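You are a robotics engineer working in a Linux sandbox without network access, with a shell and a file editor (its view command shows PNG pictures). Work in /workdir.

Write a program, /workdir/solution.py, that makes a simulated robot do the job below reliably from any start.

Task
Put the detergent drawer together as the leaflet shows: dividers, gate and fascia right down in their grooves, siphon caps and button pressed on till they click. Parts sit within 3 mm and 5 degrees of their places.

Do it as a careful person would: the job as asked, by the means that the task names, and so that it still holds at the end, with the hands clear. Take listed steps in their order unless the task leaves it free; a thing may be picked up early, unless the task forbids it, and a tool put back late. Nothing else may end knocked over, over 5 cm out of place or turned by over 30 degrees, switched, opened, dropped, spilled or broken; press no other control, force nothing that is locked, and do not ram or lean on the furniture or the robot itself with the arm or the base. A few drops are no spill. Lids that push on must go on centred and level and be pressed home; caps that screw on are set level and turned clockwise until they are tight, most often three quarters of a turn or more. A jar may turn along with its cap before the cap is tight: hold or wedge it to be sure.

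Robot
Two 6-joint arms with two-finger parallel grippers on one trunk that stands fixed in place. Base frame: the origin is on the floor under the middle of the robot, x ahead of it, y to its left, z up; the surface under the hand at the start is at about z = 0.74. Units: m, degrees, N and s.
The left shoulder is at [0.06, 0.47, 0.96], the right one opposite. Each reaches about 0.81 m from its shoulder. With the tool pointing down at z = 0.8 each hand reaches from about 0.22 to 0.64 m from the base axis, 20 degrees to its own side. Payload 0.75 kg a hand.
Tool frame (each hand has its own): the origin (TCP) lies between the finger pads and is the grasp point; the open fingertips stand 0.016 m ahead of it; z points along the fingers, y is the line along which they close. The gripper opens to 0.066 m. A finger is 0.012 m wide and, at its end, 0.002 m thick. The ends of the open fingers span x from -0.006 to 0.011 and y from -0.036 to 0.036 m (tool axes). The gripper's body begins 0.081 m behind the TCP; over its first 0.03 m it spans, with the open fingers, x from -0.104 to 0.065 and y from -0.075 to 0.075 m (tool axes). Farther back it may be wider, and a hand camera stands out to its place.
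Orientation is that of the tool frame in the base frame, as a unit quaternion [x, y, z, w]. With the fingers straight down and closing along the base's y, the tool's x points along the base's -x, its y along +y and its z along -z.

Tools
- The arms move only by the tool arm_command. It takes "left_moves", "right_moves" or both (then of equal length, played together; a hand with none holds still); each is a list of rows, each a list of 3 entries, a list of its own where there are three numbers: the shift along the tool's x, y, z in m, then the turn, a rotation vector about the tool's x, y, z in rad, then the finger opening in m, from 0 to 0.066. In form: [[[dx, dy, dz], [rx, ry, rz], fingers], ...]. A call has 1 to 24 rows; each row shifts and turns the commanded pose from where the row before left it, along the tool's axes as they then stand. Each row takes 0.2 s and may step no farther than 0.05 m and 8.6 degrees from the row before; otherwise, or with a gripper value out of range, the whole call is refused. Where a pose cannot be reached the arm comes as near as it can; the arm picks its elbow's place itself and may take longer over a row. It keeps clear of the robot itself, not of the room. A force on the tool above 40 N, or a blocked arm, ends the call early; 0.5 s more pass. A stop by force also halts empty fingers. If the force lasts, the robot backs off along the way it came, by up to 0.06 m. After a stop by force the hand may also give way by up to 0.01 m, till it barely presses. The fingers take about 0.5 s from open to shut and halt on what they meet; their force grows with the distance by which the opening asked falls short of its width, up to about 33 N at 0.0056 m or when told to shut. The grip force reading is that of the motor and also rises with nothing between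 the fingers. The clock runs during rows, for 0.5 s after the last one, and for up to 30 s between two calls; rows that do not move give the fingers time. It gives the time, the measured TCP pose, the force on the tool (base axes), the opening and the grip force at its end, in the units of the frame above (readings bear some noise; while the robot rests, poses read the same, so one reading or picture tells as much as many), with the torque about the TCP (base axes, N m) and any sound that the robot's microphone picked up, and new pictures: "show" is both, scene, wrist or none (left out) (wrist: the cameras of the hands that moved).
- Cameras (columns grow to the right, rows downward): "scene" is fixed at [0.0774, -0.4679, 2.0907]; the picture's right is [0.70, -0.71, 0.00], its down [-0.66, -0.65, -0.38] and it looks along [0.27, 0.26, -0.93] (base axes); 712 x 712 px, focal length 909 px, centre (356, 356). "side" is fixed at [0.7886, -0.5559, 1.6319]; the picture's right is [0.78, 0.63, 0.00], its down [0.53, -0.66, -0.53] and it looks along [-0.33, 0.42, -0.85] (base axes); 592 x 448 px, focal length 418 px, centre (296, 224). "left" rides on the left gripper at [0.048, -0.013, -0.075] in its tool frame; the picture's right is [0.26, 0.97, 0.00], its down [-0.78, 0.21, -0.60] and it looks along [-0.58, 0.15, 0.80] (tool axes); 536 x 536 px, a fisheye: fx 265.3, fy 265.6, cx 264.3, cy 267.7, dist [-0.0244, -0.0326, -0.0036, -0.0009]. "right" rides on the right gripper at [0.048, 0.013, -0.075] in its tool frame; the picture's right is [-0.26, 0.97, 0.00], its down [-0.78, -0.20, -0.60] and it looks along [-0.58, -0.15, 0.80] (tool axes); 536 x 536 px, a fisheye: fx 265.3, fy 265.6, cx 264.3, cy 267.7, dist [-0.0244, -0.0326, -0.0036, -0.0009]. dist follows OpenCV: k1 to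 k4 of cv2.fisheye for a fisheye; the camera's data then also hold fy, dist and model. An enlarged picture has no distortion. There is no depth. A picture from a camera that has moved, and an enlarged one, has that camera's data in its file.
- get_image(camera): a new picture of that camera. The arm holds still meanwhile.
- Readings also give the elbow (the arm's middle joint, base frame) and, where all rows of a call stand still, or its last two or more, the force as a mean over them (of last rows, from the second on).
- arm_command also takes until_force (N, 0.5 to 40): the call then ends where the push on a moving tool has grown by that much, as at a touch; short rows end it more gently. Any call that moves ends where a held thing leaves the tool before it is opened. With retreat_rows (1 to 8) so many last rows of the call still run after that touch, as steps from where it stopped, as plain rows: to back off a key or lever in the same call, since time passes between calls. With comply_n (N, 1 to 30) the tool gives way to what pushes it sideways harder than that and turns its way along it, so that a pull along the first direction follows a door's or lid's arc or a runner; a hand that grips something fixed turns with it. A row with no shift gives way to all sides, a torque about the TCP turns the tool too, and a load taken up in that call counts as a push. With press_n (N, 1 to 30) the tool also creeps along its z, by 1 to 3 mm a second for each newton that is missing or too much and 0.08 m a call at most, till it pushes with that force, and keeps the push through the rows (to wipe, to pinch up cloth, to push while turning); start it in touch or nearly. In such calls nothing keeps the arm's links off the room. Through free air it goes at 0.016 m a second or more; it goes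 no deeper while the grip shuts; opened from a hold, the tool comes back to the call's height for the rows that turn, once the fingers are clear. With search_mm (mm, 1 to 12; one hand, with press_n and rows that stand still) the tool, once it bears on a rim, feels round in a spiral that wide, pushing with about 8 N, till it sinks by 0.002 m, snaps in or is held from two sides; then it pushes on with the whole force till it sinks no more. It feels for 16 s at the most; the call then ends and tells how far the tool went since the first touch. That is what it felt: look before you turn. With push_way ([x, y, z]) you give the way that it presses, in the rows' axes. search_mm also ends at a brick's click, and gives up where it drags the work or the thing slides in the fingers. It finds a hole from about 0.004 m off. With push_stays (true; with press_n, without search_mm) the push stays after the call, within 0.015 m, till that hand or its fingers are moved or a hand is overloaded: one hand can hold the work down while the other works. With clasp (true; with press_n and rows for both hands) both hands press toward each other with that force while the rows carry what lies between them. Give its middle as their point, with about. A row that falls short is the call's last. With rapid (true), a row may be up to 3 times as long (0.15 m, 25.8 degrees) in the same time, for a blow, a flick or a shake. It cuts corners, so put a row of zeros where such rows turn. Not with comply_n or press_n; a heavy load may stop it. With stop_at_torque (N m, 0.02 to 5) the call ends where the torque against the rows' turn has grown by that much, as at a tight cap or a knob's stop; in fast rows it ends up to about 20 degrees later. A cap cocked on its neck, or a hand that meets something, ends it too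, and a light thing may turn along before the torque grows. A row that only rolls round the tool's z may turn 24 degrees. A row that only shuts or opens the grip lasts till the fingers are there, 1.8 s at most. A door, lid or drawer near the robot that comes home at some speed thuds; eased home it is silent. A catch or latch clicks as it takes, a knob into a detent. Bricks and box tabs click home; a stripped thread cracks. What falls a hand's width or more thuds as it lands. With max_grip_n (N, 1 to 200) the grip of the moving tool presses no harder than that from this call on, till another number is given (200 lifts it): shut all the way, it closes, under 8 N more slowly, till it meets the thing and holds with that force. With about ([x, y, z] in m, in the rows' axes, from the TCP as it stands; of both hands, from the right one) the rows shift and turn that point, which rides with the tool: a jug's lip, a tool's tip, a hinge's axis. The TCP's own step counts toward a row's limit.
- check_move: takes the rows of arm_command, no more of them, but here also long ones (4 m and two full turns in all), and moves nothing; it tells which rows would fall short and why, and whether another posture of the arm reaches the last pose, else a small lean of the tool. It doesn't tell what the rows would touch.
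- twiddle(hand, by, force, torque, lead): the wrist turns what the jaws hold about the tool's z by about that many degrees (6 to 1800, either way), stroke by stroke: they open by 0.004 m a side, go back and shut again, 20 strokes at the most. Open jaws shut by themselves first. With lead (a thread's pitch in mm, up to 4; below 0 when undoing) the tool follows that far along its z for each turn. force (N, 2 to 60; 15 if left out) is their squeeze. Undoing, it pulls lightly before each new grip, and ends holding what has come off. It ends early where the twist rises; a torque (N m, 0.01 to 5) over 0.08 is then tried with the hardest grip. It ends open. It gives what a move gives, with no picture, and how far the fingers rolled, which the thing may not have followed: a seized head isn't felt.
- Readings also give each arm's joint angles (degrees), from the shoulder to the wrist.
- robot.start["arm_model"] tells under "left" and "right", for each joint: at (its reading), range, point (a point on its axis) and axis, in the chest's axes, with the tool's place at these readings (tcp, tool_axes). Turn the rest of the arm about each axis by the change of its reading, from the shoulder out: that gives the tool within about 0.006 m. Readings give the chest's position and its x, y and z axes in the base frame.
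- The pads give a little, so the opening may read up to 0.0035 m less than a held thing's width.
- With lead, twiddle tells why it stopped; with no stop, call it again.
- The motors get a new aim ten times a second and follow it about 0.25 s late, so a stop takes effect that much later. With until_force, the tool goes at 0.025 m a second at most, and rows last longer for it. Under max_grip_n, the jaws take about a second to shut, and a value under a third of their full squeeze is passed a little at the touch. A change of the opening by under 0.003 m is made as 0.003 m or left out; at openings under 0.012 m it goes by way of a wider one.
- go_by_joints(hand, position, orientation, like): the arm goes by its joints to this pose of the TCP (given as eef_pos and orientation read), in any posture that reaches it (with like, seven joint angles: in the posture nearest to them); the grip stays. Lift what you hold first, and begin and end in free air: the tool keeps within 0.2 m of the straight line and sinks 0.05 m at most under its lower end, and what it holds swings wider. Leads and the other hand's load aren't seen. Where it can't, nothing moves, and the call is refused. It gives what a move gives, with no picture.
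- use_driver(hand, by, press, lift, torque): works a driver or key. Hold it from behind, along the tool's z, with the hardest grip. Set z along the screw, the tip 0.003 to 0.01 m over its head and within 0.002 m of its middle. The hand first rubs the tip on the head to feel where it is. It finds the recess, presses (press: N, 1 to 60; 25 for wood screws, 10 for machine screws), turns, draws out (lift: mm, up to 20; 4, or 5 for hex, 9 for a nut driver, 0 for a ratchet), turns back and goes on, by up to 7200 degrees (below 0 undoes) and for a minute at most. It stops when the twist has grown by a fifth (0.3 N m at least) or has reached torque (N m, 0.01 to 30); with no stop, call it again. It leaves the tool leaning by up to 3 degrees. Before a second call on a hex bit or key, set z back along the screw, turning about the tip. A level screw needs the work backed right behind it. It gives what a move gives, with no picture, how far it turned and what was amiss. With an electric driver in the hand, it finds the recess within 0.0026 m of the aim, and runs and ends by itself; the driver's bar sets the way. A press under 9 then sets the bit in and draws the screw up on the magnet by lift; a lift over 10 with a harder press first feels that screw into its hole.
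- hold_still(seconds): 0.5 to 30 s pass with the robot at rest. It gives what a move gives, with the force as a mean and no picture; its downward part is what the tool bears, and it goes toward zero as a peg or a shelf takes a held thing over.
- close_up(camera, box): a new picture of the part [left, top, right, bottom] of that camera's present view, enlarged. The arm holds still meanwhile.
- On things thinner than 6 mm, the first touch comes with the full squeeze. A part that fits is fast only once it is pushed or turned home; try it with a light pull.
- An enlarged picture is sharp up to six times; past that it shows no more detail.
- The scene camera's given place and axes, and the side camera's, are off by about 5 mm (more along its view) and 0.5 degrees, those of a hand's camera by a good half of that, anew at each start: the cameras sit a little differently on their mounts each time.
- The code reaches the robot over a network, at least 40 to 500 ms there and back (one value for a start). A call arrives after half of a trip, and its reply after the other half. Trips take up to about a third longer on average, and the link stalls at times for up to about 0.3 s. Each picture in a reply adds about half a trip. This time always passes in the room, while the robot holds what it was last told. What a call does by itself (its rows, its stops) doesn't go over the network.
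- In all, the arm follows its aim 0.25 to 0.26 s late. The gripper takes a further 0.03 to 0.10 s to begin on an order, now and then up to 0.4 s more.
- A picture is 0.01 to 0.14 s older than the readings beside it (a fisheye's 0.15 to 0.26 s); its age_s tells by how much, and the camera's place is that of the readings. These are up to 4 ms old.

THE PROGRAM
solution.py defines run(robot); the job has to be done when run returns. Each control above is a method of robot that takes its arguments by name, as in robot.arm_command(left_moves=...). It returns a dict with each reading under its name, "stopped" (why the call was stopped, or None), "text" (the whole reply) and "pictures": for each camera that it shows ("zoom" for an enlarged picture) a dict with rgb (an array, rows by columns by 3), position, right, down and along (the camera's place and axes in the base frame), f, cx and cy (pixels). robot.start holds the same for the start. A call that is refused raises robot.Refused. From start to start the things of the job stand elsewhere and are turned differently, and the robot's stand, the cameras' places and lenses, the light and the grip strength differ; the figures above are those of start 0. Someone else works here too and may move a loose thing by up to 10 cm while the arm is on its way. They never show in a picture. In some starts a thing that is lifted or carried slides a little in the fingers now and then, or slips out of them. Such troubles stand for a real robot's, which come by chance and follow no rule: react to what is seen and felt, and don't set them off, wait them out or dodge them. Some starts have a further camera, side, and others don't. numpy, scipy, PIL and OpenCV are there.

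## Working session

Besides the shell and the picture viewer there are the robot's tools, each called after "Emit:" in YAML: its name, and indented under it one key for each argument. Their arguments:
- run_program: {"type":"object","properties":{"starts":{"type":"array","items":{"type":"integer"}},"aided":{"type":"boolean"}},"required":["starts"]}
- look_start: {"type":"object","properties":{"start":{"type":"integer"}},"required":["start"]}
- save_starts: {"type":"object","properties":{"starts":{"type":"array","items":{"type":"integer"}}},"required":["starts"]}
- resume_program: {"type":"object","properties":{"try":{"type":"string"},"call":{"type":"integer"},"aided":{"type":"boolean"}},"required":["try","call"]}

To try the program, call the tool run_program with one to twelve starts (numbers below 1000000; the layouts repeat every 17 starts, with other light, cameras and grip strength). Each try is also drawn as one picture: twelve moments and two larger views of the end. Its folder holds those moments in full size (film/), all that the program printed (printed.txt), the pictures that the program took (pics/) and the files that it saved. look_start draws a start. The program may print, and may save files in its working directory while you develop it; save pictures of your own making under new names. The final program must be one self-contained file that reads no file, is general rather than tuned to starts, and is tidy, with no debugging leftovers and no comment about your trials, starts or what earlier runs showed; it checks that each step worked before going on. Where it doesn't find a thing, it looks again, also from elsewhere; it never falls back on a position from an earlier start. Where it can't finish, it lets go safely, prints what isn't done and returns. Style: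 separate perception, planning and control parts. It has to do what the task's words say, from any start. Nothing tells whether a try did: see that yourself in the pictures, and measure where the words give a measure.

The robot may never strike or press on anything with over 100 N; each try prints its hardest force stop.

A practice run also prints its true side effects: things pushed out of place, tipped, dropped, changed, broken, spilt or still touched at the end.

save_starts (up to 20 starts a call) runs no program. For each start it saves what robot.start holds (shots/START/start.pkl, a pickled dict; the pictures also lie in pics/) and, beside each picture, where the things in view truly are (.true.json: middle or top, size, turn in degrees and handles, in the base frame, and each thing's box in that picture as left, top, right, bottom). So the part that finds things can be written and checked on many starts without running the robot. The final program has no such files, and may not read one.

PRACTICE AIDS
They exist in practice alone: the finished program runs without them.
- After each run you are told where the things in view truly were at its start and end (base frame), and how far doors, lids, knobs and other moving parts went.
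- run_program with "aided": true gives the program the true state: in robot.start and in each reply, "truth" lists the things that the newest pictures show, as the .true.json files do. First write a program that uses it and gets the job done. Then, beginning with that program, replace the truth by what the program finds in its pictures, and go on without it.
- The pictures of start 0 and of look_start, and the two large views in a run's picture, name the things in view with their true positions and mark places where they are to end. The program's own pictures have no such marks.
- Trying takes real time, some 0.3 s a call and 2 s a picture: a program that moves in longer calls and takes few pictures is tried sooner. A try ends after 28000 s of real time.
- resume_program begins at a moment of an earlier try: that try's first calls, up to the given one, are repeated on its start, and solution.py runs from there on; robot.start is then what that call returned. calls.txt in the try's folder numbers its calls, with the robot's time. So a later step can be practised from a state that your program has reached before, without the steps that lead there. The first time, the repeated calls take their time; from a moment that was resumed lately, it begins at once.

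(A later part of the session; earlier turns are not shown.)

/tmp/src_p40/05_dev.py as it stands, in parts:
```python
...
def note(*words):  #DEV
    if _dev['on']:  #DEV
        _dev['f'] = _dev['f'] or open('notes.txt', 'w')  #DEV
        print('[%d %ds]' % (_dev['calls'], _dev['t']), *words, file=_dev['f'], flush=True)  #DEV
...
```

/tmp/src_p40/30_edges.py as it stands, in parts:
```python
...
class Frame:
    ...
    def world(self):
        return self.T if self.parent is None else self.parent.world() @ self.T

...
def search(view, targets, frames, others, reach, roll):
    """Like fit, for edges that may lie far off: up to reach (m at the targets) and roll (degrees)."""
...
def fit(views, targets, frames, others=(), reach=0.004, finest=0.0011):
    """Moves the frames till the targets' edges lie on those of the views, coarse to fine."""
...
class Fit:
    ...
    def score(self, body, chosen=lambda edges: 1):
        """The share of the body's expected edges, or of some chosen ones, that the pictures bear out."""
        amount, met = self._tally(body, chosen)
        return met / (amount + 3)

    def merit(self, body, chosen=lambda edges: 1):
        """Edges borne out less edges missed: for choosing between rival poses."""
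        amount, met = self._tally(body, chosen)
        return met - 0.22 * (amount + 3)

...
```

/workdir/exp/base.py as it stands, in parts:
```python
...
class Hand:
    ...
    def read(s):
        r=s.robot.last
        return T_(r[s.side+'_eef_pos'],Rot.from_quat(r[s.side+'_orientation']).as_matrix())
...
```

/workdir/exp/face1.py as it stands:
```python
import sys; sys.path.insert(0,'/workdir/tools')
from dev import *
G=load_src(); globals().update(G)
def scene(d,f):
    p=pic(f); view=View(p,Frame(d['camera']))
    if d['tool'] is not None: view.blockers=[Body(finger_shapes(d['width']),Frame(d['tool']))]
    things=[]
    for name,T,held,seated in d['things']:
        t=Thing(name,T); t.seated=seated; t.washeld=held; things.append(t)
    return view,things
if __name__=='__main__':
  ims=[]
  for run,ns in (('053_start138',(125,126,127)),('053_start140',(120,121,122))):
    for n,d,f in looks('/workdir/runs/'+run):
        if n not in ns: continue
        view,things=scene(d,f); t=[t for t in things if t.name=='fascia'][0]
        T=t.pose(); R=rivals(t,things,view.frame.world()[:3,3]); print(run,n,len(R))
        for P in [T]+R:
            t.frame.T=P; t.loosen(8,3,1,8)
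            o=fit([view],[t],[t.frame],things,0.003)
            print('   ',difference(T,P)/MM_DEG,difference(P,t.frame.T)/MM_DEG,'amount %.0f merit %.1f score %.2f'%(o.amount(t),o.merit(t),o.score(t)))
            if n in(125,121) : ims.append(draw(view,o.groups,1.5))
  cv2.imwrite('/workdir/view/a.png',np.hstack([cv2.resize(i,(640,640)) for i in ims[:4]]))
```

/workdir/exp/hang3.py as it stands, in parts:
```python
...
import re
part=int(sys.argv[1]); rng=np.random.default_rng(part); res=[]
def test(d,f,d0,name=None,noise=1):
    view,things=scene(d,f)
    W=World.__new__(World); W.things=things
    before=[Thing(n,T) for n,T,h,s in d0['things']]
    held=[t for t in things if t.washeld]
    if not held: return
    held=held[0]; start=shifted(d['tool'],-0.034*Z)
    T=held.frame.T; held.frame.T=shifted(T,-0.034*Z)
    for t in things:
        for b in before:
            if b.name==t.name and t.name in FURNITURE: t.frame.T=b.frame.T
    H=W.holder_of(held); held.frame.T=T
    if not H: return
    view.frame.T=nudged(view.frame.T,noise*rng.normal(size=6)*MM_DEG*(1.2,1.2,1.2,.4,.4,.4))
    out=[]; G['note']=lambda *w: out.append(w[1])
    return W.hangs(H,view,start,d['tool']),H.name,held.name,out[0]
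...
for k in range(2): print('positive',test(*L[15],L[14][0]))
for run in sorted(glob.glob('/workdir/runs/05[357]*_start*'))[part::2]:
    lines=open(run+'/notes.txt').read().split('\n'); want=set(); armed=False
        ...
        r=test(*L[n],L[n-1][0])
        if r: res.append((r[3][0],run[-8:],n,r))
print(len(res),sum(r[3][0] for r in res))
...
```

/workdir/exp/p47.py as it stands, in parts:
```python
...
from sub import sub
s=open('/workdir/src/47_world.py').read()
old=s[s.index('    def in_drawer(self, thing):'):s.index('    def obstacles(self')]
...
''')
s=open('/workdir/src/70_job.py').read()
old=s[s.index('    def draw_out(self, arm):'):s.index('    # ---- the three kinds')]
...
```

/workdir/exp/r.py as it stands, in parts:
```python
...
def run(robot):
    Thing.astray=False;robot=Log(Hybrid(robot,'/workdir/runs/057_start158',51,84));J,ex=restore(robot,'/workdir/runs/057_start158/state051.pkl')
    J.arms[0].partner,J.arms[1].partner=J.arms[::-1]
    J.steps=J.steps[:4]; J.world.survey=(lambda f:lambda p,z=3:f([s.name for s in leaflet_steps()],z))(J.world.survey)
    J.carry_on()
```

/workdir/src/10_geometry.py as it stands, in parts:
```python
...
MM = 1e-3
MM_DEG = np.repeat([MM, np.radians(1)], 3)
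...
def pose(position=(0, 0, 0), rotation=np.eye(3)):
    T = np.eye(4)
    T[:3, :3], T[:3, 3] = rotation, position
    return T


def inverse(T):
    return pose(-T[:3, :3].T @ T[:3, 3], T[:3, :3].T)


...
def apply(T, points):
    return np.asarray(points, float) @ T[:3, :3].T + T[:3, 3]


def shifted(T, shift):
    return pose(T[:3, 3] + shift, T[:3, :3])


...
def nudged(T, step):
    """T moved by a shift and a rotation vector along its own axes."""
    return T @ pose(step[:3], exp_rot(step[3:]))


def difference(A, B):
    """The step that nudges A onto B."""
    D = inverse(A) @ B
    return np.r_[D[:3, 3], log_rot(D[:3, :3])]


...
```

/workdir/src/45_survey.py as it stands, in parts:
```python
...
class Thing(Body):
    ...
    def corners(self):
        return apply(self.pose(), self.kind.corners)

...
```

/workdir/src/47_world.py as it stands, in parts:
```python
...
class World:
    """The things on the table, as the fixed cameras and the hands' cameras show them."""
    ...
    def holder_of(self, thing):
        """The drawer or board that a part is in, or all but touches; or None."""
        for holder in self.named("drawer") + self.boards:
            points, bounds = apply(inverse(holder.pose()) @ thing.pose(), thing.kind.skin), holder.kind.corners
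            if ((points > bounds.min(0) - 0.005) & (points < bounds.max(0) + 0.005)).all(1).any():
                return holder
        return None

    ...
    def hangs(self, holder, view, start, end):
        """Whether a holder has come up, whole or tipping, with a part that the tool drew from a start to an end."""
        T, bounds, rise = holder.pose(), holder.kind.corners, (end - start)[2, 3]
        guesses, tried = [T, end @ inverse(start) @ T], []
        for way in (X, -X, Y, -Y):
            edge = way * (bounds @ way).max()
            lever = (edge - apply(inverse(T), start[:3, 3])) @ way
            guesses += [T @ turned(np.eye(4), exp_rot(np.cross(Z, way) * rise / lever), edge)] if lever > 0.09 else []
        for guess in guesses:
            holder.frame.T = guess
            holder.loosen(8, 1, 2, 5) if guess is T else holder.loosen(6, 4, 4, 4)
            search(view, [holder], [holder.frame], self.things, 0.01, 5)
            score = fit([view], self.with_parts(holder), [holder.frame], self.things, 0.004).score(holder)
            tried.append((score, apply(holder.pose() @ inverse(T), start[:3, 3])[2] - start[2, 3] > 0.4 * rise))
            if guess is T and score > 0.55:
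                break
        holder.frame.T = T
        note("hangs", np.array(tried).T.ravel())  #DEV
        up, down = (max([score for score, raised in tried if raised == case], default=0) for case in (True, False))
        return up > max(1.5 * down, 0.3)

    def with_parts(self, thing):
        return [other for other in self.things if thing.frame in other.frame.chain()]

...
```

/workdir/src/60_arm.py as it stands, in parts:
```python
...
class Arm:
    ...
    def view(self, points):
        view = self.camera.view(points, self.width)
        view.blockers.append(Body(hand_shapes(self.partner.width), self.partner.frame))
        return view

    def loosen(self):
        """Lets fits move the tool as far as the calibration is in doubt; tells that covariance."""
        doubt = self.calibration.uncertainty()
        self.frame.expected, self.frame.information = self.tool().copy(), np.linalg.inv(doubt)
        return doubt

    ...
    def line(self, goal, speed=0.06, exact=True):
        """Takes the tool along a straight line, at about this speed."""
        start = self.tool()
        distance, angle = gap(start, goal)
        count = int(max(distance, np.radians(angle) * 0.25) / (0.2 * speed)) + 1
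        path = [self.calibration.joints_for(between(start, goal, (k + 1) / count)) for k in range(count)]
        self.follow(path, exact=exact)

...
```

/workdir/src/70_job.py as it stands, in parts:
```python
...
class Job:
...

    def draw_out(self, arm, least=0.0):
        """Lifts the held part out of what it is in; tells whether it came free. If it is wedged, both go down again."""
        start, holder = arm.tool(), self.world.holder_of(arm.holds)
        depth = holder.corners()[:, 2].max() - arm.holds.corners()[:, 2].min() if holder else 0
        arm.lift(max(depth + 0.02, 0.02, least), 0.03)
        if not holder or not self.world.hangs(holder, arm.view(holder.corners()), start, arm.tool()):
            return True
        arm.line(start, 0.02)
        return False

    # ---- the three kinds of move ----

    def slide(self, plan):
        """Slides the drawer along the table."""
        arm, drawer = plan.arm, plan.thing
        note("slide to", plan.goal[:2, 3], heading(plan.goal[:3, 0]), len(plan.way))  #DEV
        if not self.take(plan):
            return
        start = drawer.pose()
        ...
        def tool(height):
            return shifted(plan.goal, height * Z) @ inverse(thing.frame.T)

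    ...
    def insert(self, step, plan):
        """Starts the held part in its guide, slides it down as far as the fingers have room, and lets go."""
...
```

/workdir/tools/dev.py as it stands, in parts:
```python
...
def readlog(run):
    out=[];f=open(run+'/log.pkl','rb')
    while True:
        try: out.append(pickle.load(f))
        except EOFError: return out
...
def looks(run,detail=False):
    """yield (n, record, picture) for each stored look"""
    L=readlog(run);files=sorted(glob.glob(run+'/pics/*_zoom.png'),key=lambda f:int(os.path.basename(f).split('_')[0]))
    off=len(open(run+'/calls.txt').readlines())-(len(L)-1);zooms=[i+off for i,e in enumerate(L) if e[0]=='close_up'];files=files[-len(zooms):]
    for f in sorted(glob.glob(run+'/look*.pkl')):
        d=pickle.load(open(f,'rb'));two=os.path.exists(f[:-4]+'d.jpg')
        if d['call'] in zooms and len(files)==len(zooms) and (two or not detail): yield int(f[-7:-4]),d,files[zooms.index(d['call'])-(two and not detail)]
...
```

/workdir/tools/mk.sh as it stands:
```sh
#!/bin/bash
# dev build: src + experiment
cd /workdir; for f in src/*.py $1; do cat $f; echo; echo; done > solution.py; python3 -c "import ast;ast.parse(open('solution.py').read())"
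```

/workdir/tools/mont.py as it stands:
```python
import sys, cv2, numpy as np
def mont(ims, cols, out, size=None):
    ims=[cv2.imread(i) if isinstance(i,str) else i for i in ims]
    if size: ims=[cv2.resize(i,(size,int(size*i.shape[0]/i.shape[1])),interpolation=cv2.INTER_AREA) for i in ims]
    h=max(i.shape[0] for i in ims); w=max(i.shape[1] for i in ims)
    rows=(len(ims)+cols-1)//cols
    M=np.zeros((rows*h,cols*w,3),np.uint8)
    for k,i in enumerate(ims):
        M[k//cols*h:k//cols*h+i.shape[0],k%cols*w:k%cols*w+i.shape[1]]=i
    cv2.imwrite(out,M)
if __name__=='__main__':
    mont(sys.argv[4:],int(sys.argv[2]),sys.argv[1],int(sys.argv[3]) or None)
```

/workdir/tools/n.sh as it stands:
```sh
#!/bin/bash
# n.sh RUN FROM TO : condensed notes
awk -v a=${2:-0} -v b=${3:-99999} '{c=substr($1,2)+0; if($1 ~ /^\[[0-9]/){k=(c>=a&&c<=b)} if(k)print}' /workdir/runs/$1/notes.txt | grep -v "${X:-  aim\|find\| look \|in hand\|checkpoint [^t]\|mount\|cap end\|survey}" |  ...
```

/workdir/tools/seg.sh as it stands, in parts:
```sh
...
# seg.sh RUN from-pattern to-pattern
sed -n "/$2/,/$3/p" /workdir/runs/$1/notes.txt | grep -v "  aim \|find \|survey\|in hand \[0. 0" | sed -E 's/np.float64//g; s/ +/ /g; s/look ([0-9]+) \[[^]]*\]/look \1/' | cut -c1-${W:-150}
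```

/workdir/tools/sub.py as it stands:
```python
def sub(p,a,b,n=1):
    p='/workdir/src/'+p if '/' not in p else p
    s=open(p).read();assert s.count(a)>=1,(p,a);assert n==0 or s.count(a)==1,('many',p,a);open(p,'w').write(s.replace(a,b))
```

```bash
cd /workdir && X='  aim\|find\|in hand\|checkpoint [^t]\|mount\|cap end\|survey' tools/n.sh 058_start158 76 150 | head -60
```

```text
[77 190s] look 16 [ 0.21 0.19 -0.08 -0.16 0.21 -0.07] divid:0.78 gate:0.36 short:0.72 short:0.67
[79 193s] look 17 [ 0.06 -0.26 0.11 0.04 0.12 0.07] divid:0.80 gate:0.42 short:0.64 short:0.78
[84 204s] gripped [-1.65 1.28 -0.41] 0.001
[86 231s] hangs [0.85 0. ]
[88 231s] look 18 [-1.32 -4.51 -2.13 0.09 0.31 -0.03] divid:0.77 sipho:0.53 short:0.46 short:0.19
[91 244s] look 19 [ 3.46 -0.39 -1.16 -0.58 0.57 0.14] drawe:0.70 long :0.51 short:0.54
[91 244s] rel [ 0.78 3.24 34.16 1.19 3.06 38.49] 24.2
[91 244s] try 1 [ 0. -26.5 0. ] False
[93 247s] look 20 [ 0.14 0.09 -0.01 0.03 -0.02 -0.01] drawe:0.71 long :0.52 short:0.47
[93 247s] rel [ 1.79 6.71 7.29 1.92 6.55 11.41] 3.2
[95 250s] look 21 [ 0.17 0. 0.1 -0.02 -0.04 0.01] drawe:0.70 long :0.50 short:0.53
[95 250s] rel [0.25 5.09 2.07 0.11 4.87 6.93] 0.8
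[97 253s] look 22 [-0.13 0.03 -0.16 0.15 0.63 0.04] drawe:0.67 long :0.51 short:0.52
[97 253s] rel [-0.06 0.41 -7.59 -0.21 0.21 -2.97] 3.6
[97 253s] down 0.000
[99 258s] look 23 [-0.25 0.1 0.3 0.05 0.3 0.06] drawe:0.68 long :0.58 short:0.53
[99 258s] rel [ -0.21 -0.13 -42.66 0.14 -0.13 -43.04] 32.5
[102 263s] look 24 [ 0.1 1.17 -0.12 -0.04 -0.16 -0.03] drawe:0.72 divid:0.81 long :0.52 short:0.41
[102 263s] off seat short divider 0.41 [0.1 0.02 1.56] 1.586
[102 263s] next short divider -6.9 -6.8 best -6.2
[106 278s] look 25 [-0.31 -2.55 0.55 0.26 -0.23 -0.01] drawe:0.79 divid:0.75 gate:0.10 long :0.46 short:0.58 short:0.11
[106 278s] TROUBLE the short divider is not where it was
[106 278s] checkpoint trouble
[116 287s] next short divider None -inf best -inf
[120 317s] look 26 [ 1.01 -0.49 1.17 0.18 0.03 -0.08] drawe:0.72 long :0.58 short:0.53 divid:0.74 sipho:0.66 gate:0.60 fasci:0.75 short:0.70
[120 317s] take gate left -3.98 lean 40.0 [ 0. 15.53 51.8 ] 0.022 0.013
[123 323s] look 27 [ 0.74 0.39 0.33 -0.03 -0.41 -0.07] drawe:0.57 long :0.63 short:0.67 divid:0.73 gate:0.69 short:0.68
[125 326s] look 28 [-0.12 0.1 0.21 -0.06 0.26 -0.04] drawe:0.66 long :0.67 short:0.66 divid:0.74 gate:0.63 short:0.68
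[130 336s] gripped [ 0.73 0.24 -0.86] 0.020
[132 339s] hangs [0.78 0. ]
[134 339s] look 29 [ 0.12 -0.74 -0.16 0.07 0. 0.03] drawe:0.73 long :0.62 short:0.54 divid:0.75 sipho:0.75 gate:0.56 short:0.70
[134 339s] set down at [0.59 0.46 0.74] [0. 1. 0.]
[138 351s] look 30 [0.19 0.33 1.01 0.07 0.37 0.63] divid:0.67 gate:0.68 fasci:0.86
[144 362s] look 31 [ 0.16 -0.66 0.61 -0.07 0.09 -0.02] gate:0.84 fasci:0.84
[144 362s] next short divider None -inf best -8.1
[144 362s] station [ 0.49 -0.09] 154 -10.0 -11.5
[149 386s] look 32 [-0.38 -0.32 0.59 0.09 0.05 -0.07] drawe:0.81 long :0.58 short:0.60 divid:0.87 sipho:0.76 cover:0.44 short:0.66
[149 386s] slide to [ 0.49 -0.09] 154.007 17
[149 386s] take drawer right -10.02 lean 15.0 [-74.37 56.5 46.45] 0.003 0.013
```

```bash
cd /workdir && ls runs/058_start158/pics | head -8; f=$(ls runs/058_start158/pics/*zoom.png | head -1); python3 tools/mont.py view/a.png 3 540 $f runs/058_start158/look018.jpg runs/058_start158/look025.jpg; python3 - <<'EOF'
import sys; sys.path.insert(0,'/workdir/tools')
from dev import *
L=readlog('/workdir/runs/058_start158')
for i,(n,kw,d,t) in enumerate(L):
    if 82<=i+51<=90 and n!='close_up': print(i+51,n,len(kw.get('left_moves',[])),d['left_eef_pos'],d['left_wrist_force'],d['left_width'],[l for l in d['text'].splitlines() if 'heard' in l])
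L=readlog('/workdir/runs/057_start158')
for i in (83,84,85): print(np.array([r[0]+r[1] for r in L[i][1]['left_moves']])*1000, L[i][2]['left_joint angles'])
EOF
```

```text
108_zoom.json
108_zoom.png
109_zoom.json
109_zoom.png
110_zoom.json
110_zoom.png
114_zoom.json
114_zoom.png
82 arm_command 7 [0.5843, 0.1583, 0.7872] [-1.3, 1.6, 1.7] 0.0159 []
83 arm_command 7 [0.5836, 0.1558, 0.7888] [-0.5, 0.1, 1.9] 0.0159 []
84 arm_command 2 [0.5858, 0.1582, 0.7889] [1.3, 0.2, 6.0] 0.0019 []
85 arm_command 11 [0.5868, 0.1596, 0.8277] [1.1, -0.5, -1.3] 0.0019 []
89 arm_command 24 [0.5142, 0.0696, 0.864] [-8.1, 6.9, -0.6] 0.0019 []
90 arm_command 21 [0.436, 0.0018, 0.8577] [-5.4, 5.2, -1.6] 0.0019 []
[[ 11.6   6.1 -13.1 -14.8  22.2  -3.2]
 [  7.4   6.  -14.8 -11.    7.3  -3.2]
 [ -6.4  -5.3   8.2  12.5 -13.6   2.1]
 [ -8.5  -4.7  10.6  11.4 -14.    4.1]
 [ -1.3  -0.4   2.7  -0.2  -0.2   0.2]
 [ -1.2  -0.5   2.7  -0.2  -0.1   0.1]
 [ -1.3  -0.4   2.7  -0.2  -0.1   0.2]] [33.3, 48.5, 0.0, 70.4, -12.0, 36.7, -134.7]
[[0. 0. 0. 0. 0. 0.]
 [0. 0. 0. 0. 0. 0.]] [33.2, 48.6, 0.0, 70.5, -13.2, 36.4, -133.7]
[[ 13.8   4.8 -13.2 -12.5  31.1  -2.4]
 [  5.    2.1  -8.4  -3.1   4.4  -1.6]
 [  2.9   1.   -6.    0.4   0.3  -0.3]
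 [  2.9   0.9  -6.    0.4   0.2  -0.4]
 [  2.9   1.   -6.    0.4   0.2  -0.3]
 [  2.8   0.9  -6.    0.4   0.3  -0.4]
 [  2.9   1.   -5.9   0.4   0.2  -0.4]
 [  0.   -0.   -0.   -0.    0.   -0. ]
 [  0.   -0.   -0.   -0.    0.   -0. ]
 [ -6.9  -3.9   8.2  11.5 -13.8   4. ]] [33.3, 45.4, 0.0, 69.8, -12.4, 41.4, -134.7]
```

View /workdir/view/a.png

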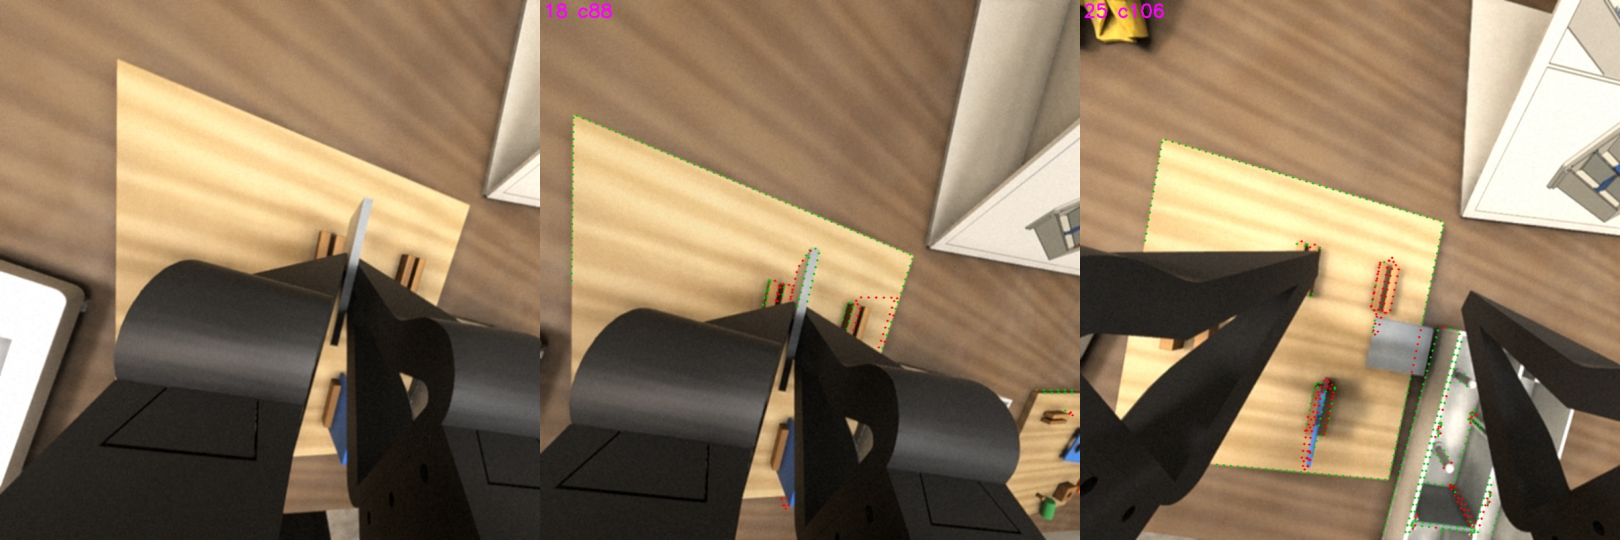

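```bash
cd /workdir && cat > exp/p48.py <<'EOF'
import sys,re; sys.path.insert(0,'/workdir/tools')
from sub import sub
s=open('/workdir/src/70_job.py').read()
old=s[s.index('    def draw_out(self, arm'):s.index('    # ---- the three kinds')]
sub('70_job.py',old,'''    def draw_out(self, arm, least=0.0):
        """Lifts the held part out of what it is in; tells whether it came free. If it is wedged, both go down again."""
        start, holder = arm.tool(), self.world.holder_of(arm.holds)
        depth = max(holder.corners()[:, 2].max() - arm.holds.corners()[:, 2].min(), 0) if holder else 0
        first = [depth + 0.008] if holder and depth > 0.004 else []
        for height in first + [max(depth + 0.02, least)]:
            arm.line(shifted(start, height * Z), 0.03, exact=False)
            if holder and self.world.hangs(holder, arm.view(holder.corners()), start, arm.tool()):
                arm.line(start, 0.02)
                return False
        return True

''')
EOF
python3 exp/p48.py; tools/hy.sh 057_start158 51 84 'J.carry_out_=J.carry_out; J.carry_out=lambda s: J.carry_out_(s) if s.name=="short divider" else None'
```

```text
(no output)
```

Emit:
resume_program:
  try: "runs/057_start158"
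  call: 84

```text
start 158: the program crashed; ended at 248 s after 8 calls; force stops 0; side effects: dd cross0 is still touched; picture: runs/059_start158/film.png
truly, at the start (base frame, m): detergent drawer middle [0.503, -0.089, 0.764], turned -156.0 degrees; long divider middle [0.603, -0.345, 0.771], turned -77.0 degrees; short divider middle [0.591, 0.164, 0.771], turned -84.0 degrees; short divider middle [0.598, 0.099, 0.771], turned -84.0 degrees; liquid gate middle [0.485, 0.119, 0.776], turned -84.0 degrees; softener cover middle [0.555, -0.44, 0.759], turned 91.0 degrees; drawer fascia middle [0.467, 0.327, 0.749], turned -99.0 degrees; siphon cap middle [0.401, -0.344, 0.757], turned 22.0 degrees; siphon cap middle [0.431, -0.419, 0.757], turned 25.0 degrees; release button middle [0.478, -0.517, 0.748], turned 4.0 degrees; divider board middle [0.541, 0.163, 0.75], turned -84.0 degrees
truly, at the end (base frame, m): detergent drawer middle [0.473, -0.029, 0.764], turned 3.0 degrees; long divider middle [0.473, -0.029, 0.766], turned 3.0 degrees; short divider middle [0.436, -0.003, 0.845], turned -178.0 degrees; short divider middle [0.599, 0.093, 0.771], turned -83.0 degrees; liquid gate middle [0.487, 0.111, 0.776], turned -83.0 degrees; softener cover middle [0.555, -0.44, 0.759], turned 91.0 degrees; drawer fascia middle [0.467, 0.327, 0.749], turned -99.0 degrees; siphon cap middle [0.4, -0.343, 0.757], turned 137.0 degrees; siphon cap middle [0.43, -0.418, 0.757], turned 127.0 degrees; release button middle [0.478, -0.517, 0.748], turned 4.0 degrees; divider board middle [0.542, 0.158, 0.75], turned -83.0 degrees; siphon board middle [0.52, -0.363, 0.751], turned -77.0 degrees; drawer leaflet middle [0.839, -0.127, 0.873], turned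 -74.0 degrees
Can't get local object 'run.<locals>.<lambda>'
Traceback (most recent call last):
  File "solution.py", line 3370, in persist
    action()
    ~~~~~~^^
  File "solution.py", line 3403, in <lambda>
    if not step.done and not self.persist(lambda: self.carry_out(step), 9):
                                                  ~~~~~~~~~~~~~~^^^^^^
  File "solution.py", line 3437, in <lambda>
    J.carry_out_=J.carry_out; J.carry_out=lambda s: J.carry_out_(s) if s.name=="short divider" else None
                                                    ~~~~~~~~~~~~^^^
  File "solution.py", line 3394, in carry_out
    self.do(step)
    ~~~~~~~^^^^^^
  File "solution.py", line 3309, in do
    self.insert(step, plan)
    ~~~~~~~~~~~^^^^^^^^^^^^
  File "solution.py", line 3147, in insert
    checkpoint(self, "hover", plan=plan)  #DEV
    ~~~~~~~~~~^^^^^^^^^^^^^^^^^^^^^^^^^^
  File "solution.py", line 55, in checkpoint
    with open('state%03d.pkl' % _dev['calls'], 'wb') as f: P(f, 2).dump((job, extra, _dev['calls'], _dev['n']))  #DEV
                                                           ~~~~~~~~~~~~^^^^^^^^^^^^^^^^^^^^^^^^^^^^^^^^^^^^^^^^
AttributeError: Can't get local object 'run.<locals>.<lambda>'

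During handling of the above exception, another exception occurred:

Traceback (most recent call last):
  File "solution.py", line 3438, in run
    J.carry_on()
    ~~~~~~~~~~^^
  File "solution.py", line 3403, in carry_on
    if not step.done and not self.persist(lambda: self.carry_out(step), 9):
                             ~~~~~~~~~~~~^^^^^^^^^^^^^^^^^^^^^^^^^^^^^^^^^
  File "solution.py", line 3380, in persist
    checkpoint(self, "trouble")  #DEV
    ~~~~~~~~~~^^^^^^^^^^^^^^^^^
  File "solution.py", line 55, in checkpoint
    with open('state%03d.pkl' % _dev['calls'], 'wb') as f: P(f, 2).dump((job, extra, _dev['calls'], _dev['n']))  #DEV
                                                           ~~~~~~~~~~~~^^^^^^^^^^^^^^^^^^^^^^^^^^^^^^^^^^^^^^^^
AttributeError: Can't get local object 'run.<locals>.<lambda>'
```

```bash
cd /workdir && X='  aim\|find\|in hand\|checkpoint [^t]\|mount\|cap end\|survey' tools/n.sh 059_start158 76 150 | head -12; python3 tools/mont.py view/a.png 3 540 $(ls runs/059_start158/pics/*zoom.png | head -2) runs/059_start158/look018.jpg; python3 - <<'EOF'
import sys; sys.path.insert(0,'/workdir/tools')
from dev import *
L=readlog('/workdir/runs/059_start158')
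for i,(n,kw,d,t) in enumerate(L):
    if 83<=i+51<=90 and n!='close_up': print(i+51,n,len(kw.get('left_moves',[])),d['left_eef_pos'],d['left_wrist_force'],d['left_wrist_torque'],d['left_joint angles'])
EOF
```

```text
[77 190s] look 16 [ 0.21 0.19 -0.08 -0.16 0.21 -0.07] divid:0.78 gate:0.36 short:0.72 short:0.67
[79 193s] look 17 [ 0.06 -0.26 0.11 0.04 0.12 0.07] divid:0.80 gate:0.42 short:0.64 short:0.78
[84 204s] gripped [-1.65 1.28 -0.41] 0.001
[86 231s] hangs [0.7 0. ]
[88 234s] hangs [0.78 0. ]
[90 234s] look 18 [-0.06 -5.36 -1.47 0.21 0.33 0.12] divid:0.82 sipho:0.51 short:0.47 short:0.85
[92 247s] Traceback (most recent call last):
 File "solution.py", line 3370, in persist
 action()
 ~~~~~~^^
 File "solution.py", line 3403, in <lambda>
 if not step.done and not self.persist(lambda: self.carry_out(step), 9):
83 arm_command 7 [0.5836, 0.1558, 0.7888] [-0.5, 0.1, 1.9] [0.05, 0.1, 0.03] [33.3, 48.5, 0.0, 70.4, -12.0, 36.7, -134.7]
84 arm_command 2 [0.5858, 0.1582, 0.7889] [1.3, 0.2, 6.0] [0.24, 0.09, 0.1] [33.2, 48.6, 0.0, 70.5, -13.2, 36.4, -133.7]
85 arm_command 8 [0.585, 0.16, 0.8014] [2.1, -1.2, -3.8] [-0.11, -0.03, 0.0] [33.1, 47.3, 0.0, 70.0, -12.5, 39.1, -134.5]
87 arm_command 9 [0.5869, 0.1571, 0.8286] [3.6, -2.6, -1.2] [-0.05, 0.03, -0.01] [33.3, 44.8, 0.0, 69.5, -12.1, 40.9, -135.2]
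```

View /workdir/view/a.png

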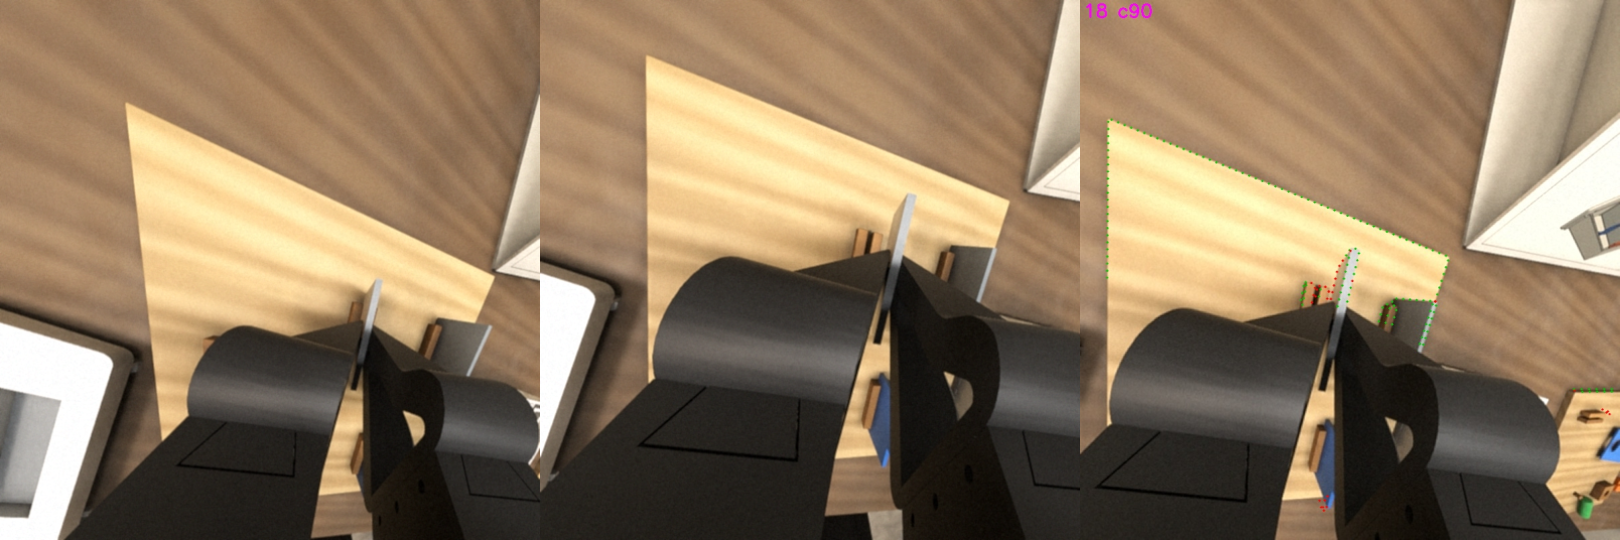

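```bash
cd /workdir && export OMP_NUM_THREADS=1 OPENBLAS_NUM_THREADS=1 && cat > exp/hang4.py <<'EOF'
import sys; sys.path.insert(0,'/workdir/exp')
from face1 import *
L={n:(d,f) for n,d,f in looks('/workdir/runs/057_start158')}
d17=L[17][0]
R=readlog('/workdir/runs/059_start158'); R0=readlog('/workdir/runs/057_start158')
def reading(r): return pose(r['left_eef_pos'],Rotation.from_quat(r['left_orientation']).as_matrix())
r79,r84,r85=reading(R0[78][2]),reading(R0[84][2]),reading(R[85-51][2])
def true(r): return d17['tool']@inverse(r79)@r
start,end=true(r84),true(r85)
print((end-start)[:3,3])
f=sorted(glob.glob('/workdir/runs/059_start158/pics/*zoom.png'))[0]
d=dict(d17); d['camera']=end@inverse(d17['tool'])@d17['camera']; d['tool']=end; d['width']=0.002
view,things=scene(d,f)
H=[t for t in things if t.name=='divider board'][0]; T=H.pose()
for label,P,sp in (('stay',T,(8,1,2,5)),('tight',T,(8,.3,.7,5)),('stay',T,(8,4,6,5)),('up',end@inverse(start)@T,(6,4,4,4))):
    H.frame.T=P; H.loosen(*sp)
    search(view,[H],[H.frame],things,0.01,5); o=fit([view],[H],[H.frame],things,0.004)
    print(label,round(o.score(H),2),round(o.merit(H),1),difference(T,H.frame.T)/MM_DEG,(apply(H.pose()@inverse(T),start[:3,3])-start[:3,3])/MM)
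EOF
python3 exp/hang4.py
```

```text
[-0.    0.    0.01]
stay 0.82 73.9 [ 5.48 -0.17  5.92  3.17 -0.07  0.54] [-2.29 -5.3   8.35]
tight 0.57 43.8 [ 0.39  5.2  -0.76  0.95  0.81  1.1 ] [ 4.49  0.29 -0.1 ]
stay 0.82 73.6 [ 5.47 -0.21  5.9   3.24 -0.1   0.52] [-2.4  -5.29  8.38]
up 0.82 74.0 [ 5.46 -0.22  5.96  3.21 -0.11  0.51] [-2.38 -5.28  8.43]
```

```bash
cd /workdir && export OMP_NUM_THREADS=1 OPENBLAS_NUM_THREADS=1 && cat > exp/p49.py <<'EOF'
import sys,re; sys.path.insert(0,'/workdir/tools')
from sub import sub
s=open('/workdir/src/47_world.py').read()
old=s[s.index('        for guess in guesses:\n            holder.frame.T'):s.index('    def with_parts(self')]
sub('47_world.py',old,'''        for guess in guesses:
            holder.frame.T = guess
            holder.loosen(8, 0.4, 1, 5) if guess is T else holder.loosen(6, 4, 4, 4)
            search(view, [holder], [holder.frame], self.things, 0.01, 5)
            outcome = fit([view], self.with_parts(holder), [holder.frame], self.things, 0.004)
            raised = (holder.pose() @ inverse(T) @ start - start)[2, 3] > max(0.4 * rise, 0.005)
            tried.append((outcome.merit(holder) * (outcome.score(holder) > 0.3), raised))
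        holder.frame.T = T
        note("hangs", round(rise / MM), np.array(tried).T.ravel().round())  #DEV
        up, down = (max([merit for merit, raised in tried if raised == case], default=0) for case in (True, False))
        return up > 1.2 * down + 5

''')
EOF
python3 exp/p49.py; cat >> exp/hang4.py <<'EOF'
W=World.__new__(World); W.things=things; H.frame.T=T; G['note']=print; rng=np.random.default_rng(0); C=view.frame.T
for k in range(5):
    view.frame.T=nudged(C,(k>0)*rng.normal(size=6)*MM_DEG*(1.2,1.2,1.2,.4,.4,.4)); print(W.hangs(H,view,start,end))
EOF
python3 exp/hang4.py | tail -10
sed -i "s/out.append(w\[1\])/out.append(w[2])/; s/start=shifted(d\['tool'\],-0.034\*Z)/start=shifted(d['tool'],-RISE*Z)/; s/^part=int/RISE=0.034\npart=int/; s/^for run in sorted/RISE=float(sys.argv[2])\nfor run in sorted/" exp/hang3.py
python3 - <<'EOF'
s=open('/workdir/exp/hang3.py').read()
s=s.replace("if r: res.append((r[3][0],run[-8:],n,r))","if r: m,u=r[3].reshape(2,-1); res.append((1.2*m[u==0].max(initial=0)+5-m[u>0].max(initial=0),run[-8:],n,r))").replace("[:12]","[:5]")
open('/workdir/exp/hang3.py','w').write(s)
EOF
(time python3 exp/hang3.py 0 0.014 > /tmp/h0.txt 2>&1 &  python3 exp/hang3.py 1 0.014 > /tmp/h1.txt 2>&1; wait); cat /tmp/h0.txt /tmp/h1.txt | sed 's/np.float64//g' | cut -c1-220
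```

```text
hangs 12 [49. 74. 35. 62. 65.  0.  1.  1.  0.  1.]
False
hangs 12 [46. 77. 37. 60. 77.  0.  1.  1.  1.  1.]
True
hangs 12 [52. 75. 38. 63. 75.  0.  1.  1.  1.  1.]
True
hangs 12 [40. 78. 72. 60. 78.  0.  1.  1.  1.  1.]
True
hangs 12 [49. 78. 46. 60. 78.  0.  1.  1.  1.  1.]
True
positive (np.True_, 'divider board', 'short divider', array([-0., 54., -0., 31., 55.,  0.,  1.,  1.,  1.,  1.]))
positive (np.True_, 'divider board', 'short divider', array([-0., 42., 36., 34., 60.,  0.,  1.,  1.,  1.,  1.]))
positive (np.True_, 'divider board', 'short divider', array([-0., 57., -0., 33., 57.,  0.,  1.,  1.,  1.,  1.]))
positive (np.True_, 'drawer', 'long divider', array([ -0., 109.,  -0.,   0.,   1.,   1.]))
positive (np.True_, 'drawer', 'long divider', array([ -0., 110.,  -0.,   0.,   1.,   1.]))
107 1
((-29.0), 'start142', 30, (np.True_, 'divider board', 'short divider', array([-0., 25., 25., 34., 34.,  0.,  1.,  1.,  1.,  1.])))
((4.6), 'start144', 64, (np.False_, 'siphon board', 'cap', array([3., 4., 4., 4., 0., 1., 1., 1.])))
((5.399999999999999), 'start136', 4, (np.False_, 'siphon board', 'long divider', array([27., 32., 30., 32., 29.,  0.,  1.,  1.,  1.,  1.])))
((5.800000000000001), 'start138', 111, (np.False_, 'siphon board', 'button', array([4., 4., 0., 0., 0., 1., 1., 1.])))
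((7.0), 'start142', 55, (np.False_, 'divider board', 'gate', array([10.,  0., 10.,  0.,  0.,  1.,  1.,  1.])))
positive (np.True_, 'divider board', 'short divider', array([-0., 55., -0., 34., 55.,  0.,  1.,  1.,  1.,  1.]))
positive (np.True_, 'divider board', 'short divider', array([-0., 45., -0., 33., 55.,  0.,  1.,  1.,  1.,  1.]))
positive (np.True_, 'divider board', 'short divider', array([-0., 48., -0., 38., 55.,  0.,  1.,  1.,  1.,  1.]))
positive (np.True_, 'drawer', 'long divider', array([ -0., 110.,  -0.,   0.,   1.,   1.]))
positive (np.True_, 'drawer', 'long divider', array([ -0., 110.,  -0.,   0.,   1.,   1.]))
97 1
((-35.0), 'start158', 18, (np.True_, 'divider board', 'short divider', array([-0., 29., 40., 32., 29.,  0.,  1.,  1.,  1.,  1.])))
((4.799999999999997), 'start158', 4, (np.False_, 'siphon board', 'long divider', array([39., 40., 30., 38., 47.,  0.,  1.,  1.,  0.,  1.])))
((8.8), 'start154', 73, (np.False_, 'siphon board', 'cap', array([13., 13., 14., 13.,  0.,  1.,  0.,  1.])))
((9.799999999999997), 'start137', 68, (np.False_, 'siphon board', 'cap', array([24., 22., 24., 22.,  0.,  1.,  1.,  1.])))
((11.0), 'start141', 76, (np.False_, 'siphon board', 'cap', array([29., 30., 29., 30., 30.,  0.,  1.,  1.,  1.,  0.])))
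real	1m3.894s
user	1m1.091s
sys	0m2.046s
```

```bash
cd /workdir && tools/hy.sh 057_start158 51 84 'co=Job.carry_out; Job.carry_out=lambda j,s: co(j,s) if s.name=="short divider" else None'
```

```text
(no output)
```

Emit:
resume_program:
  try: "runs/057_start158"
  call: 84

```text
start 158: the program ran to its end; ended at 522 s after 134 calls; force stops 0; side effects: none; picture: runs/060_start158/film.png
truly, at the start (base frame, m): detergent drawer middle [0.503, -0.089, 0.764], turned -156.0 degrees; long divider middle [0.603, -0.345, 0.771], turned -77.0 degrees; short divider middle [0.591, 0.164, 0.771], turned -84.0 degrees; short divider middle [0.598, 0.099, 0.771], turned -84.0 degrees; liquid gate middle [0.485, 0.119, 0.776], turned -84.0 degrees; softener cover middle [0.555, -0.44, 0.759], turned 91.0 degrees; drawer fascia middle [0.467, 0.327, 0.749], turned -99.0 degrees; siphon cap middle [0.401, -0.344, 0.757], turned 22.0 degrees; siphon cap middle [0.431, -0.419, 0.757], turned 25.0 degrees; release button middle [0.478, -0.517, 0.748], turned 4.0 degrees; divider board middle [0.541, 0.163, 0.75], turned -84.0 degrees
truly, at the end (base frame, m): detergent drawer middle [0.428, -0.11, 0.764], turned 92.0 degrees; long divider middle [0.428, -0.111, 0.766], turned 92.0 degrees; short divider middle [0.398, -0.073, 0.766], turned 91.0 degrees; short divider middle [0.401, -0.147, 0.766], turned -88.0 degrees; liquid gate middle [0.487, 0.11, 0.776], turned -84.0 degrees; softener cover middle [0.555, -0.44, 0.759], turned 91.0 degrees; drawer fascia middle [0.467, 0.327, 0.749], turned -99.0 degrees; siphon cap middle [0.4, -0.343, 0.757], turned 137.0 degrees; siphon cap middle [0.43, -0.418, 0.757], turned 127.0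 degrees; release button middle [0.478, -0.517, 0.748], turned 4.0 degrees
the short divider sticks in its holder
Not done: gate, cap, cap, cover, button, fascia
```

```bash
cd /workdir && X='  aim\|find\|in hand\|checkpoint [^t]\|mount\|cap end\|survey\| look ' tools/n.sh 060_start158 76 190 | head -40
```

```text
[84 204s] gripped [-1.65 1.28 -0.41] 0.001
[86 229s] hangs 13 [52. 69. 70. 43. 82. 0. 1. 1. 1. 1.]
[89 236s] TROUBLE the short divider sticks in its holder
[89 236s] checkpoint trouble
[99 245s] next short divider -6.0 -6.1 best -6.1
[102 268s] take short divider left -4.96 lean 30.0 [-5.92 0. 39.66] 0.003 0.013
[114 291s] gripped [-0.48 2.31 -1.41] 0.001
[116 293s] hangs 17 [38. 33. 25. 33. 0. 1. 0. 0.]
[118 296s] hangs 37 [49. 41. 0. -0. 0. 1. 1. 1.]
[124 314s] rel [ 3.13 -14.1 32.96 3.31 -13.89 37.71] 13.5
[124 314s] try 1 [ 0. 26.5 0. ] False
[126 317s] rel [ 0.49 -10. 10.02 0.5 -9.8 14.6 ] 0.8
[128 320s] rel [-0.25 -3.95 2.39 -0.17 -3.76 6.87] 0.4
[130 323s] rel [-0.23 -0.14 -7.58 0.2 0.07 -2.9 ] 3.4
[130 323s] down 0.003
[132 328s] rel [ -0.28 -0.16 -40.74 0.06 -0.16 -40.27] 30.7
[135 333s] off seat short divider 0.45 [0.08 0.07 1.04] 1.122
[135 333s] next short divider None -inf best -inf
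[138 349s] take short divider left -6.44 lean 31.0 [ 0. 13.66 26.91] 0.053 0.011
[146 363s] gripped [-1.48 0.85 -0.82] 0.051
[148 366s] hangs 37 [143. -0. 26. 0. -0. 0. 1. 1. 1. 1.]
[150 366s] set down at [0.55 0.45 0.74] [0. 1. 0.]
[160 388s] next short divider -8.2 -8.3 best -5.7
[160 388s] station [ 0.43 -0.11] 93 -6.0 -6.0
[166 418s] slide to [ 0.43 -0.11] 93.024 13
[166 418s] take drawer right -10.58 lean 0.0 [-113.5 -30.8 46. ] 0.003 0.013
[173 430s] gripped [-0.67 0.7 -0.61] 0.002
[179 444s] slid to [ 0.43 -0.11] 92.102
[179 444s] next short divider -5.8 -5.8 best -5.6
[184 463s] take short divider left -5.84 lean 38.0 [ 0. 12.73 40.99] 0.053 0.011
```

```bash
cd /workdir && grep "^\[99 .*find" runs/060_start158/notes.txt | cut -c1-120; ls runs/060_start158/pics | grep png | head -14 | tr '\n' ' '; python3 - <<'EOF'
import sys; sys.path.insert(0,'/workdir/tools')
from dev import *
L=readlog('/workdir/runs/060_start158')
for i,(n,kw,d,t) in enumerate(L):
    if 83<=i+51<=91 and n!='close_up': print(i+51,n,len(kw.get('left_moves',[])),d['left_eef_pos'],d['left_wrist_force'],d['left_wrist_torque'],d['left_width'],[l for l in d['text'].splitlines() if 'heard' in l])
EOF
python3 tools/mont.py view/a.png 3 540 $(ls runs/060_start158/pics/*zoom.png | head -1) runs/060_start158/look018.jpg runs/060_start158/look019.jpg
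```

```text
[99 245s] find siphon board 0.67 [ 0.52 -0.36  0.75] [0. 0. 1.]
[99 245s] find divider board 0.65 [0.54 0.16 0.75] [-0. -0.  1.]
[99 245s] find leaflet 0.71 [ 0.82 -0.13  0.87] [-0.   -0.01  1.  ]
[99 245s] find cover 0.8 [ 0.56 -0.44  0.76] [-0.  0.  1.]
[99 245s] find gate 0.54 [0.48 0.11 0.78] [-0.    0.09  1.  ]
[99 245s] find cap 0.82 [ 0.43 -0.42  0.76] [-0.99  0.13  0.  ]
[99 245s] find cap 0.78 [ 0.4  -0.34  0.76] [-0.92  0.39 -0.04]
[99 245s] find button 0.66 [ 0.48 -0.52  0.75] [-1.    0.01  0.  ]
[99 245s] find fascia 0.85 [0.46 0.33 0.75] [-1.  0.  0.]
[99 245s] find short divider 0.61 [0.59 0.16 0.75] [-0.  1. -0.]
[99 245s] find short divider 0.54 [0.6  0.09 0.77] [0.01 0.01 1.  ]
108_zoom.png 115_scene.png 116_zoom.png 117_zoom.png 118_zoom.png 119_zoom.png 120_zoom.png 121_zoom.png 122_zoom.png 126_zoom.png 130_zoom.png 133_zoom.png 142_zoom.png 144_zoom.png 83 arm_command 7 [0.5836, 0.1558, 0.7888] [-0.5, 0.1, 1.9] [0.05, 0.1, 0.03] 0.0159 []
84 arm_command 2 [0.5858, 0.1582, 0.7889] [1.3, 0.2, 6.0] [0.24, 0.09, 0.1] 0.0019 []
85 arm_command 8 [0.5851, 0.1594, 0.8022] [6.3, -4.2, -3.5] [0.02, 0.14, 0.03] 0.0019 []
87 arm_command 8 [0.5892, 0.1572, 0.798] [-4.2, 2.8, 3.7] [-0.11, -0.24, -0.06] 0.0019 []
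88 arm_command 2 [0.5892, 0.1571, 0.7979] [0.0, -0.4, 1.2] [0.09, 0.1, 0.0] 0.0127 []
89 arm_command 7 [0.5885, 0.1576, 0.8314] [-1.1, 0.2, -0.9] [0.0, 0.09, 0.05] 0.0127 []
90 arm_command 12 [0.5898, 0.1583, 0.8903] [6.3, -4.2, 0.6] [0.04, 0.12, 0.03] 0.0127 []
91 arm_command 22 [0.0589, 0.2138, 1.0697] [-0.2, -0.9, -1.2] [-0.15, -0.03, 0.01] 0.0127 []
```

View /workdir/view/a.png

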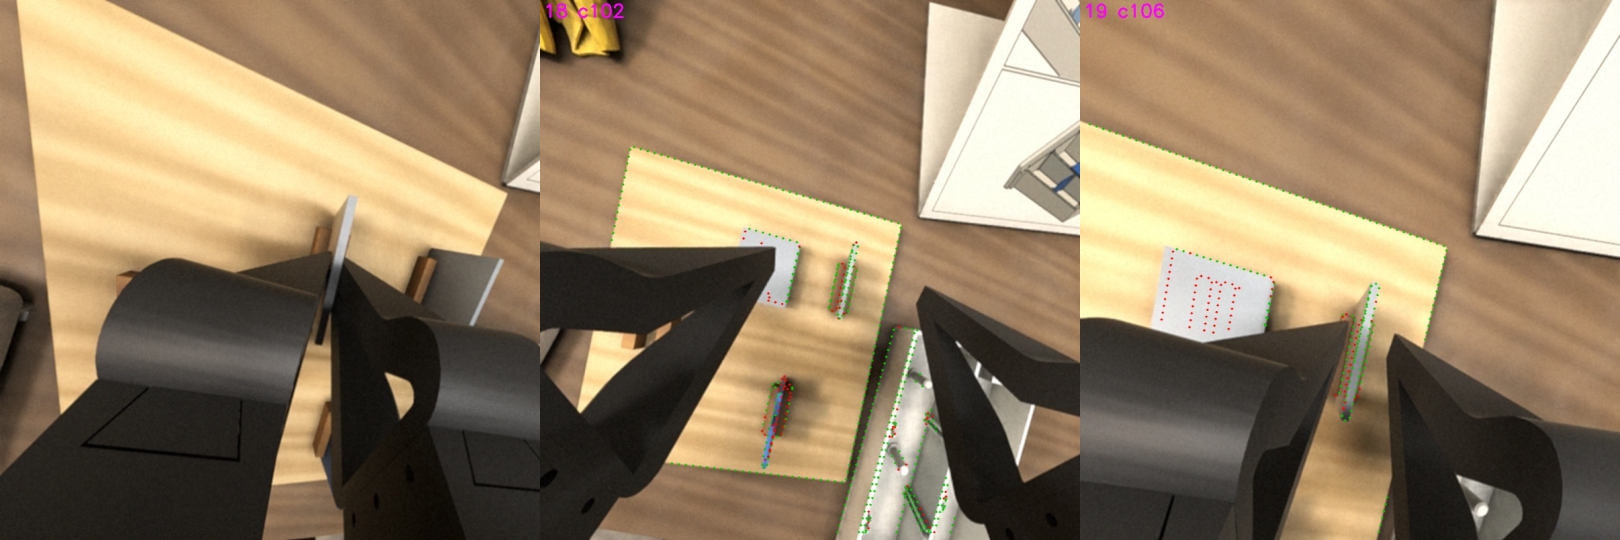

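```bash
cd /workdir && cat > exp/p50.py <<'EOF'
import sys,re; sys.path.insert(0,'/workdir/tools')
from sub import sub
s=open('/workdir/src/70_job.py').read()
old=s[s.index('    def draw_out(self, arm'):s.index('    # ---- the three kinds')]
sub('70_job.py',old,'''    def draw_out(self, arm, least=0.0):
        """Lifts the held part out of what it is in, and both down again if that comes along; tells whether it is free."""
        start, holder = arm.tool(), self.world.holder_of(arm.holds)
        depth = max(holder.corners()[:, 2].max() - arm.holds.corners()[:, 2].min(), 0) if holder else 0
        heights = [depth + 0.008] * bool(depth > 0.004) + [max(depth + 0.02, least)]

        def free_at(height):
            arm.line(shifted(start, height * Z), 0.03, exact=False)
            return not holder or not self.world.hangs(holder, arm.view(holder.corners()), start, arm.tool())

        for tries in range(3):
            if all(map(free_at, heights)):
                return True
            arm.line(start, 0.02)
        return False

''')
EOF
python3 exp/p50.py; tools/hy.sh 057_start158 51 84 'co=Job.carry_out; Job.carry_out=lambda j,s: co(j,s) if s is j.steps[1] else None'
```

```text
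(no output)
```

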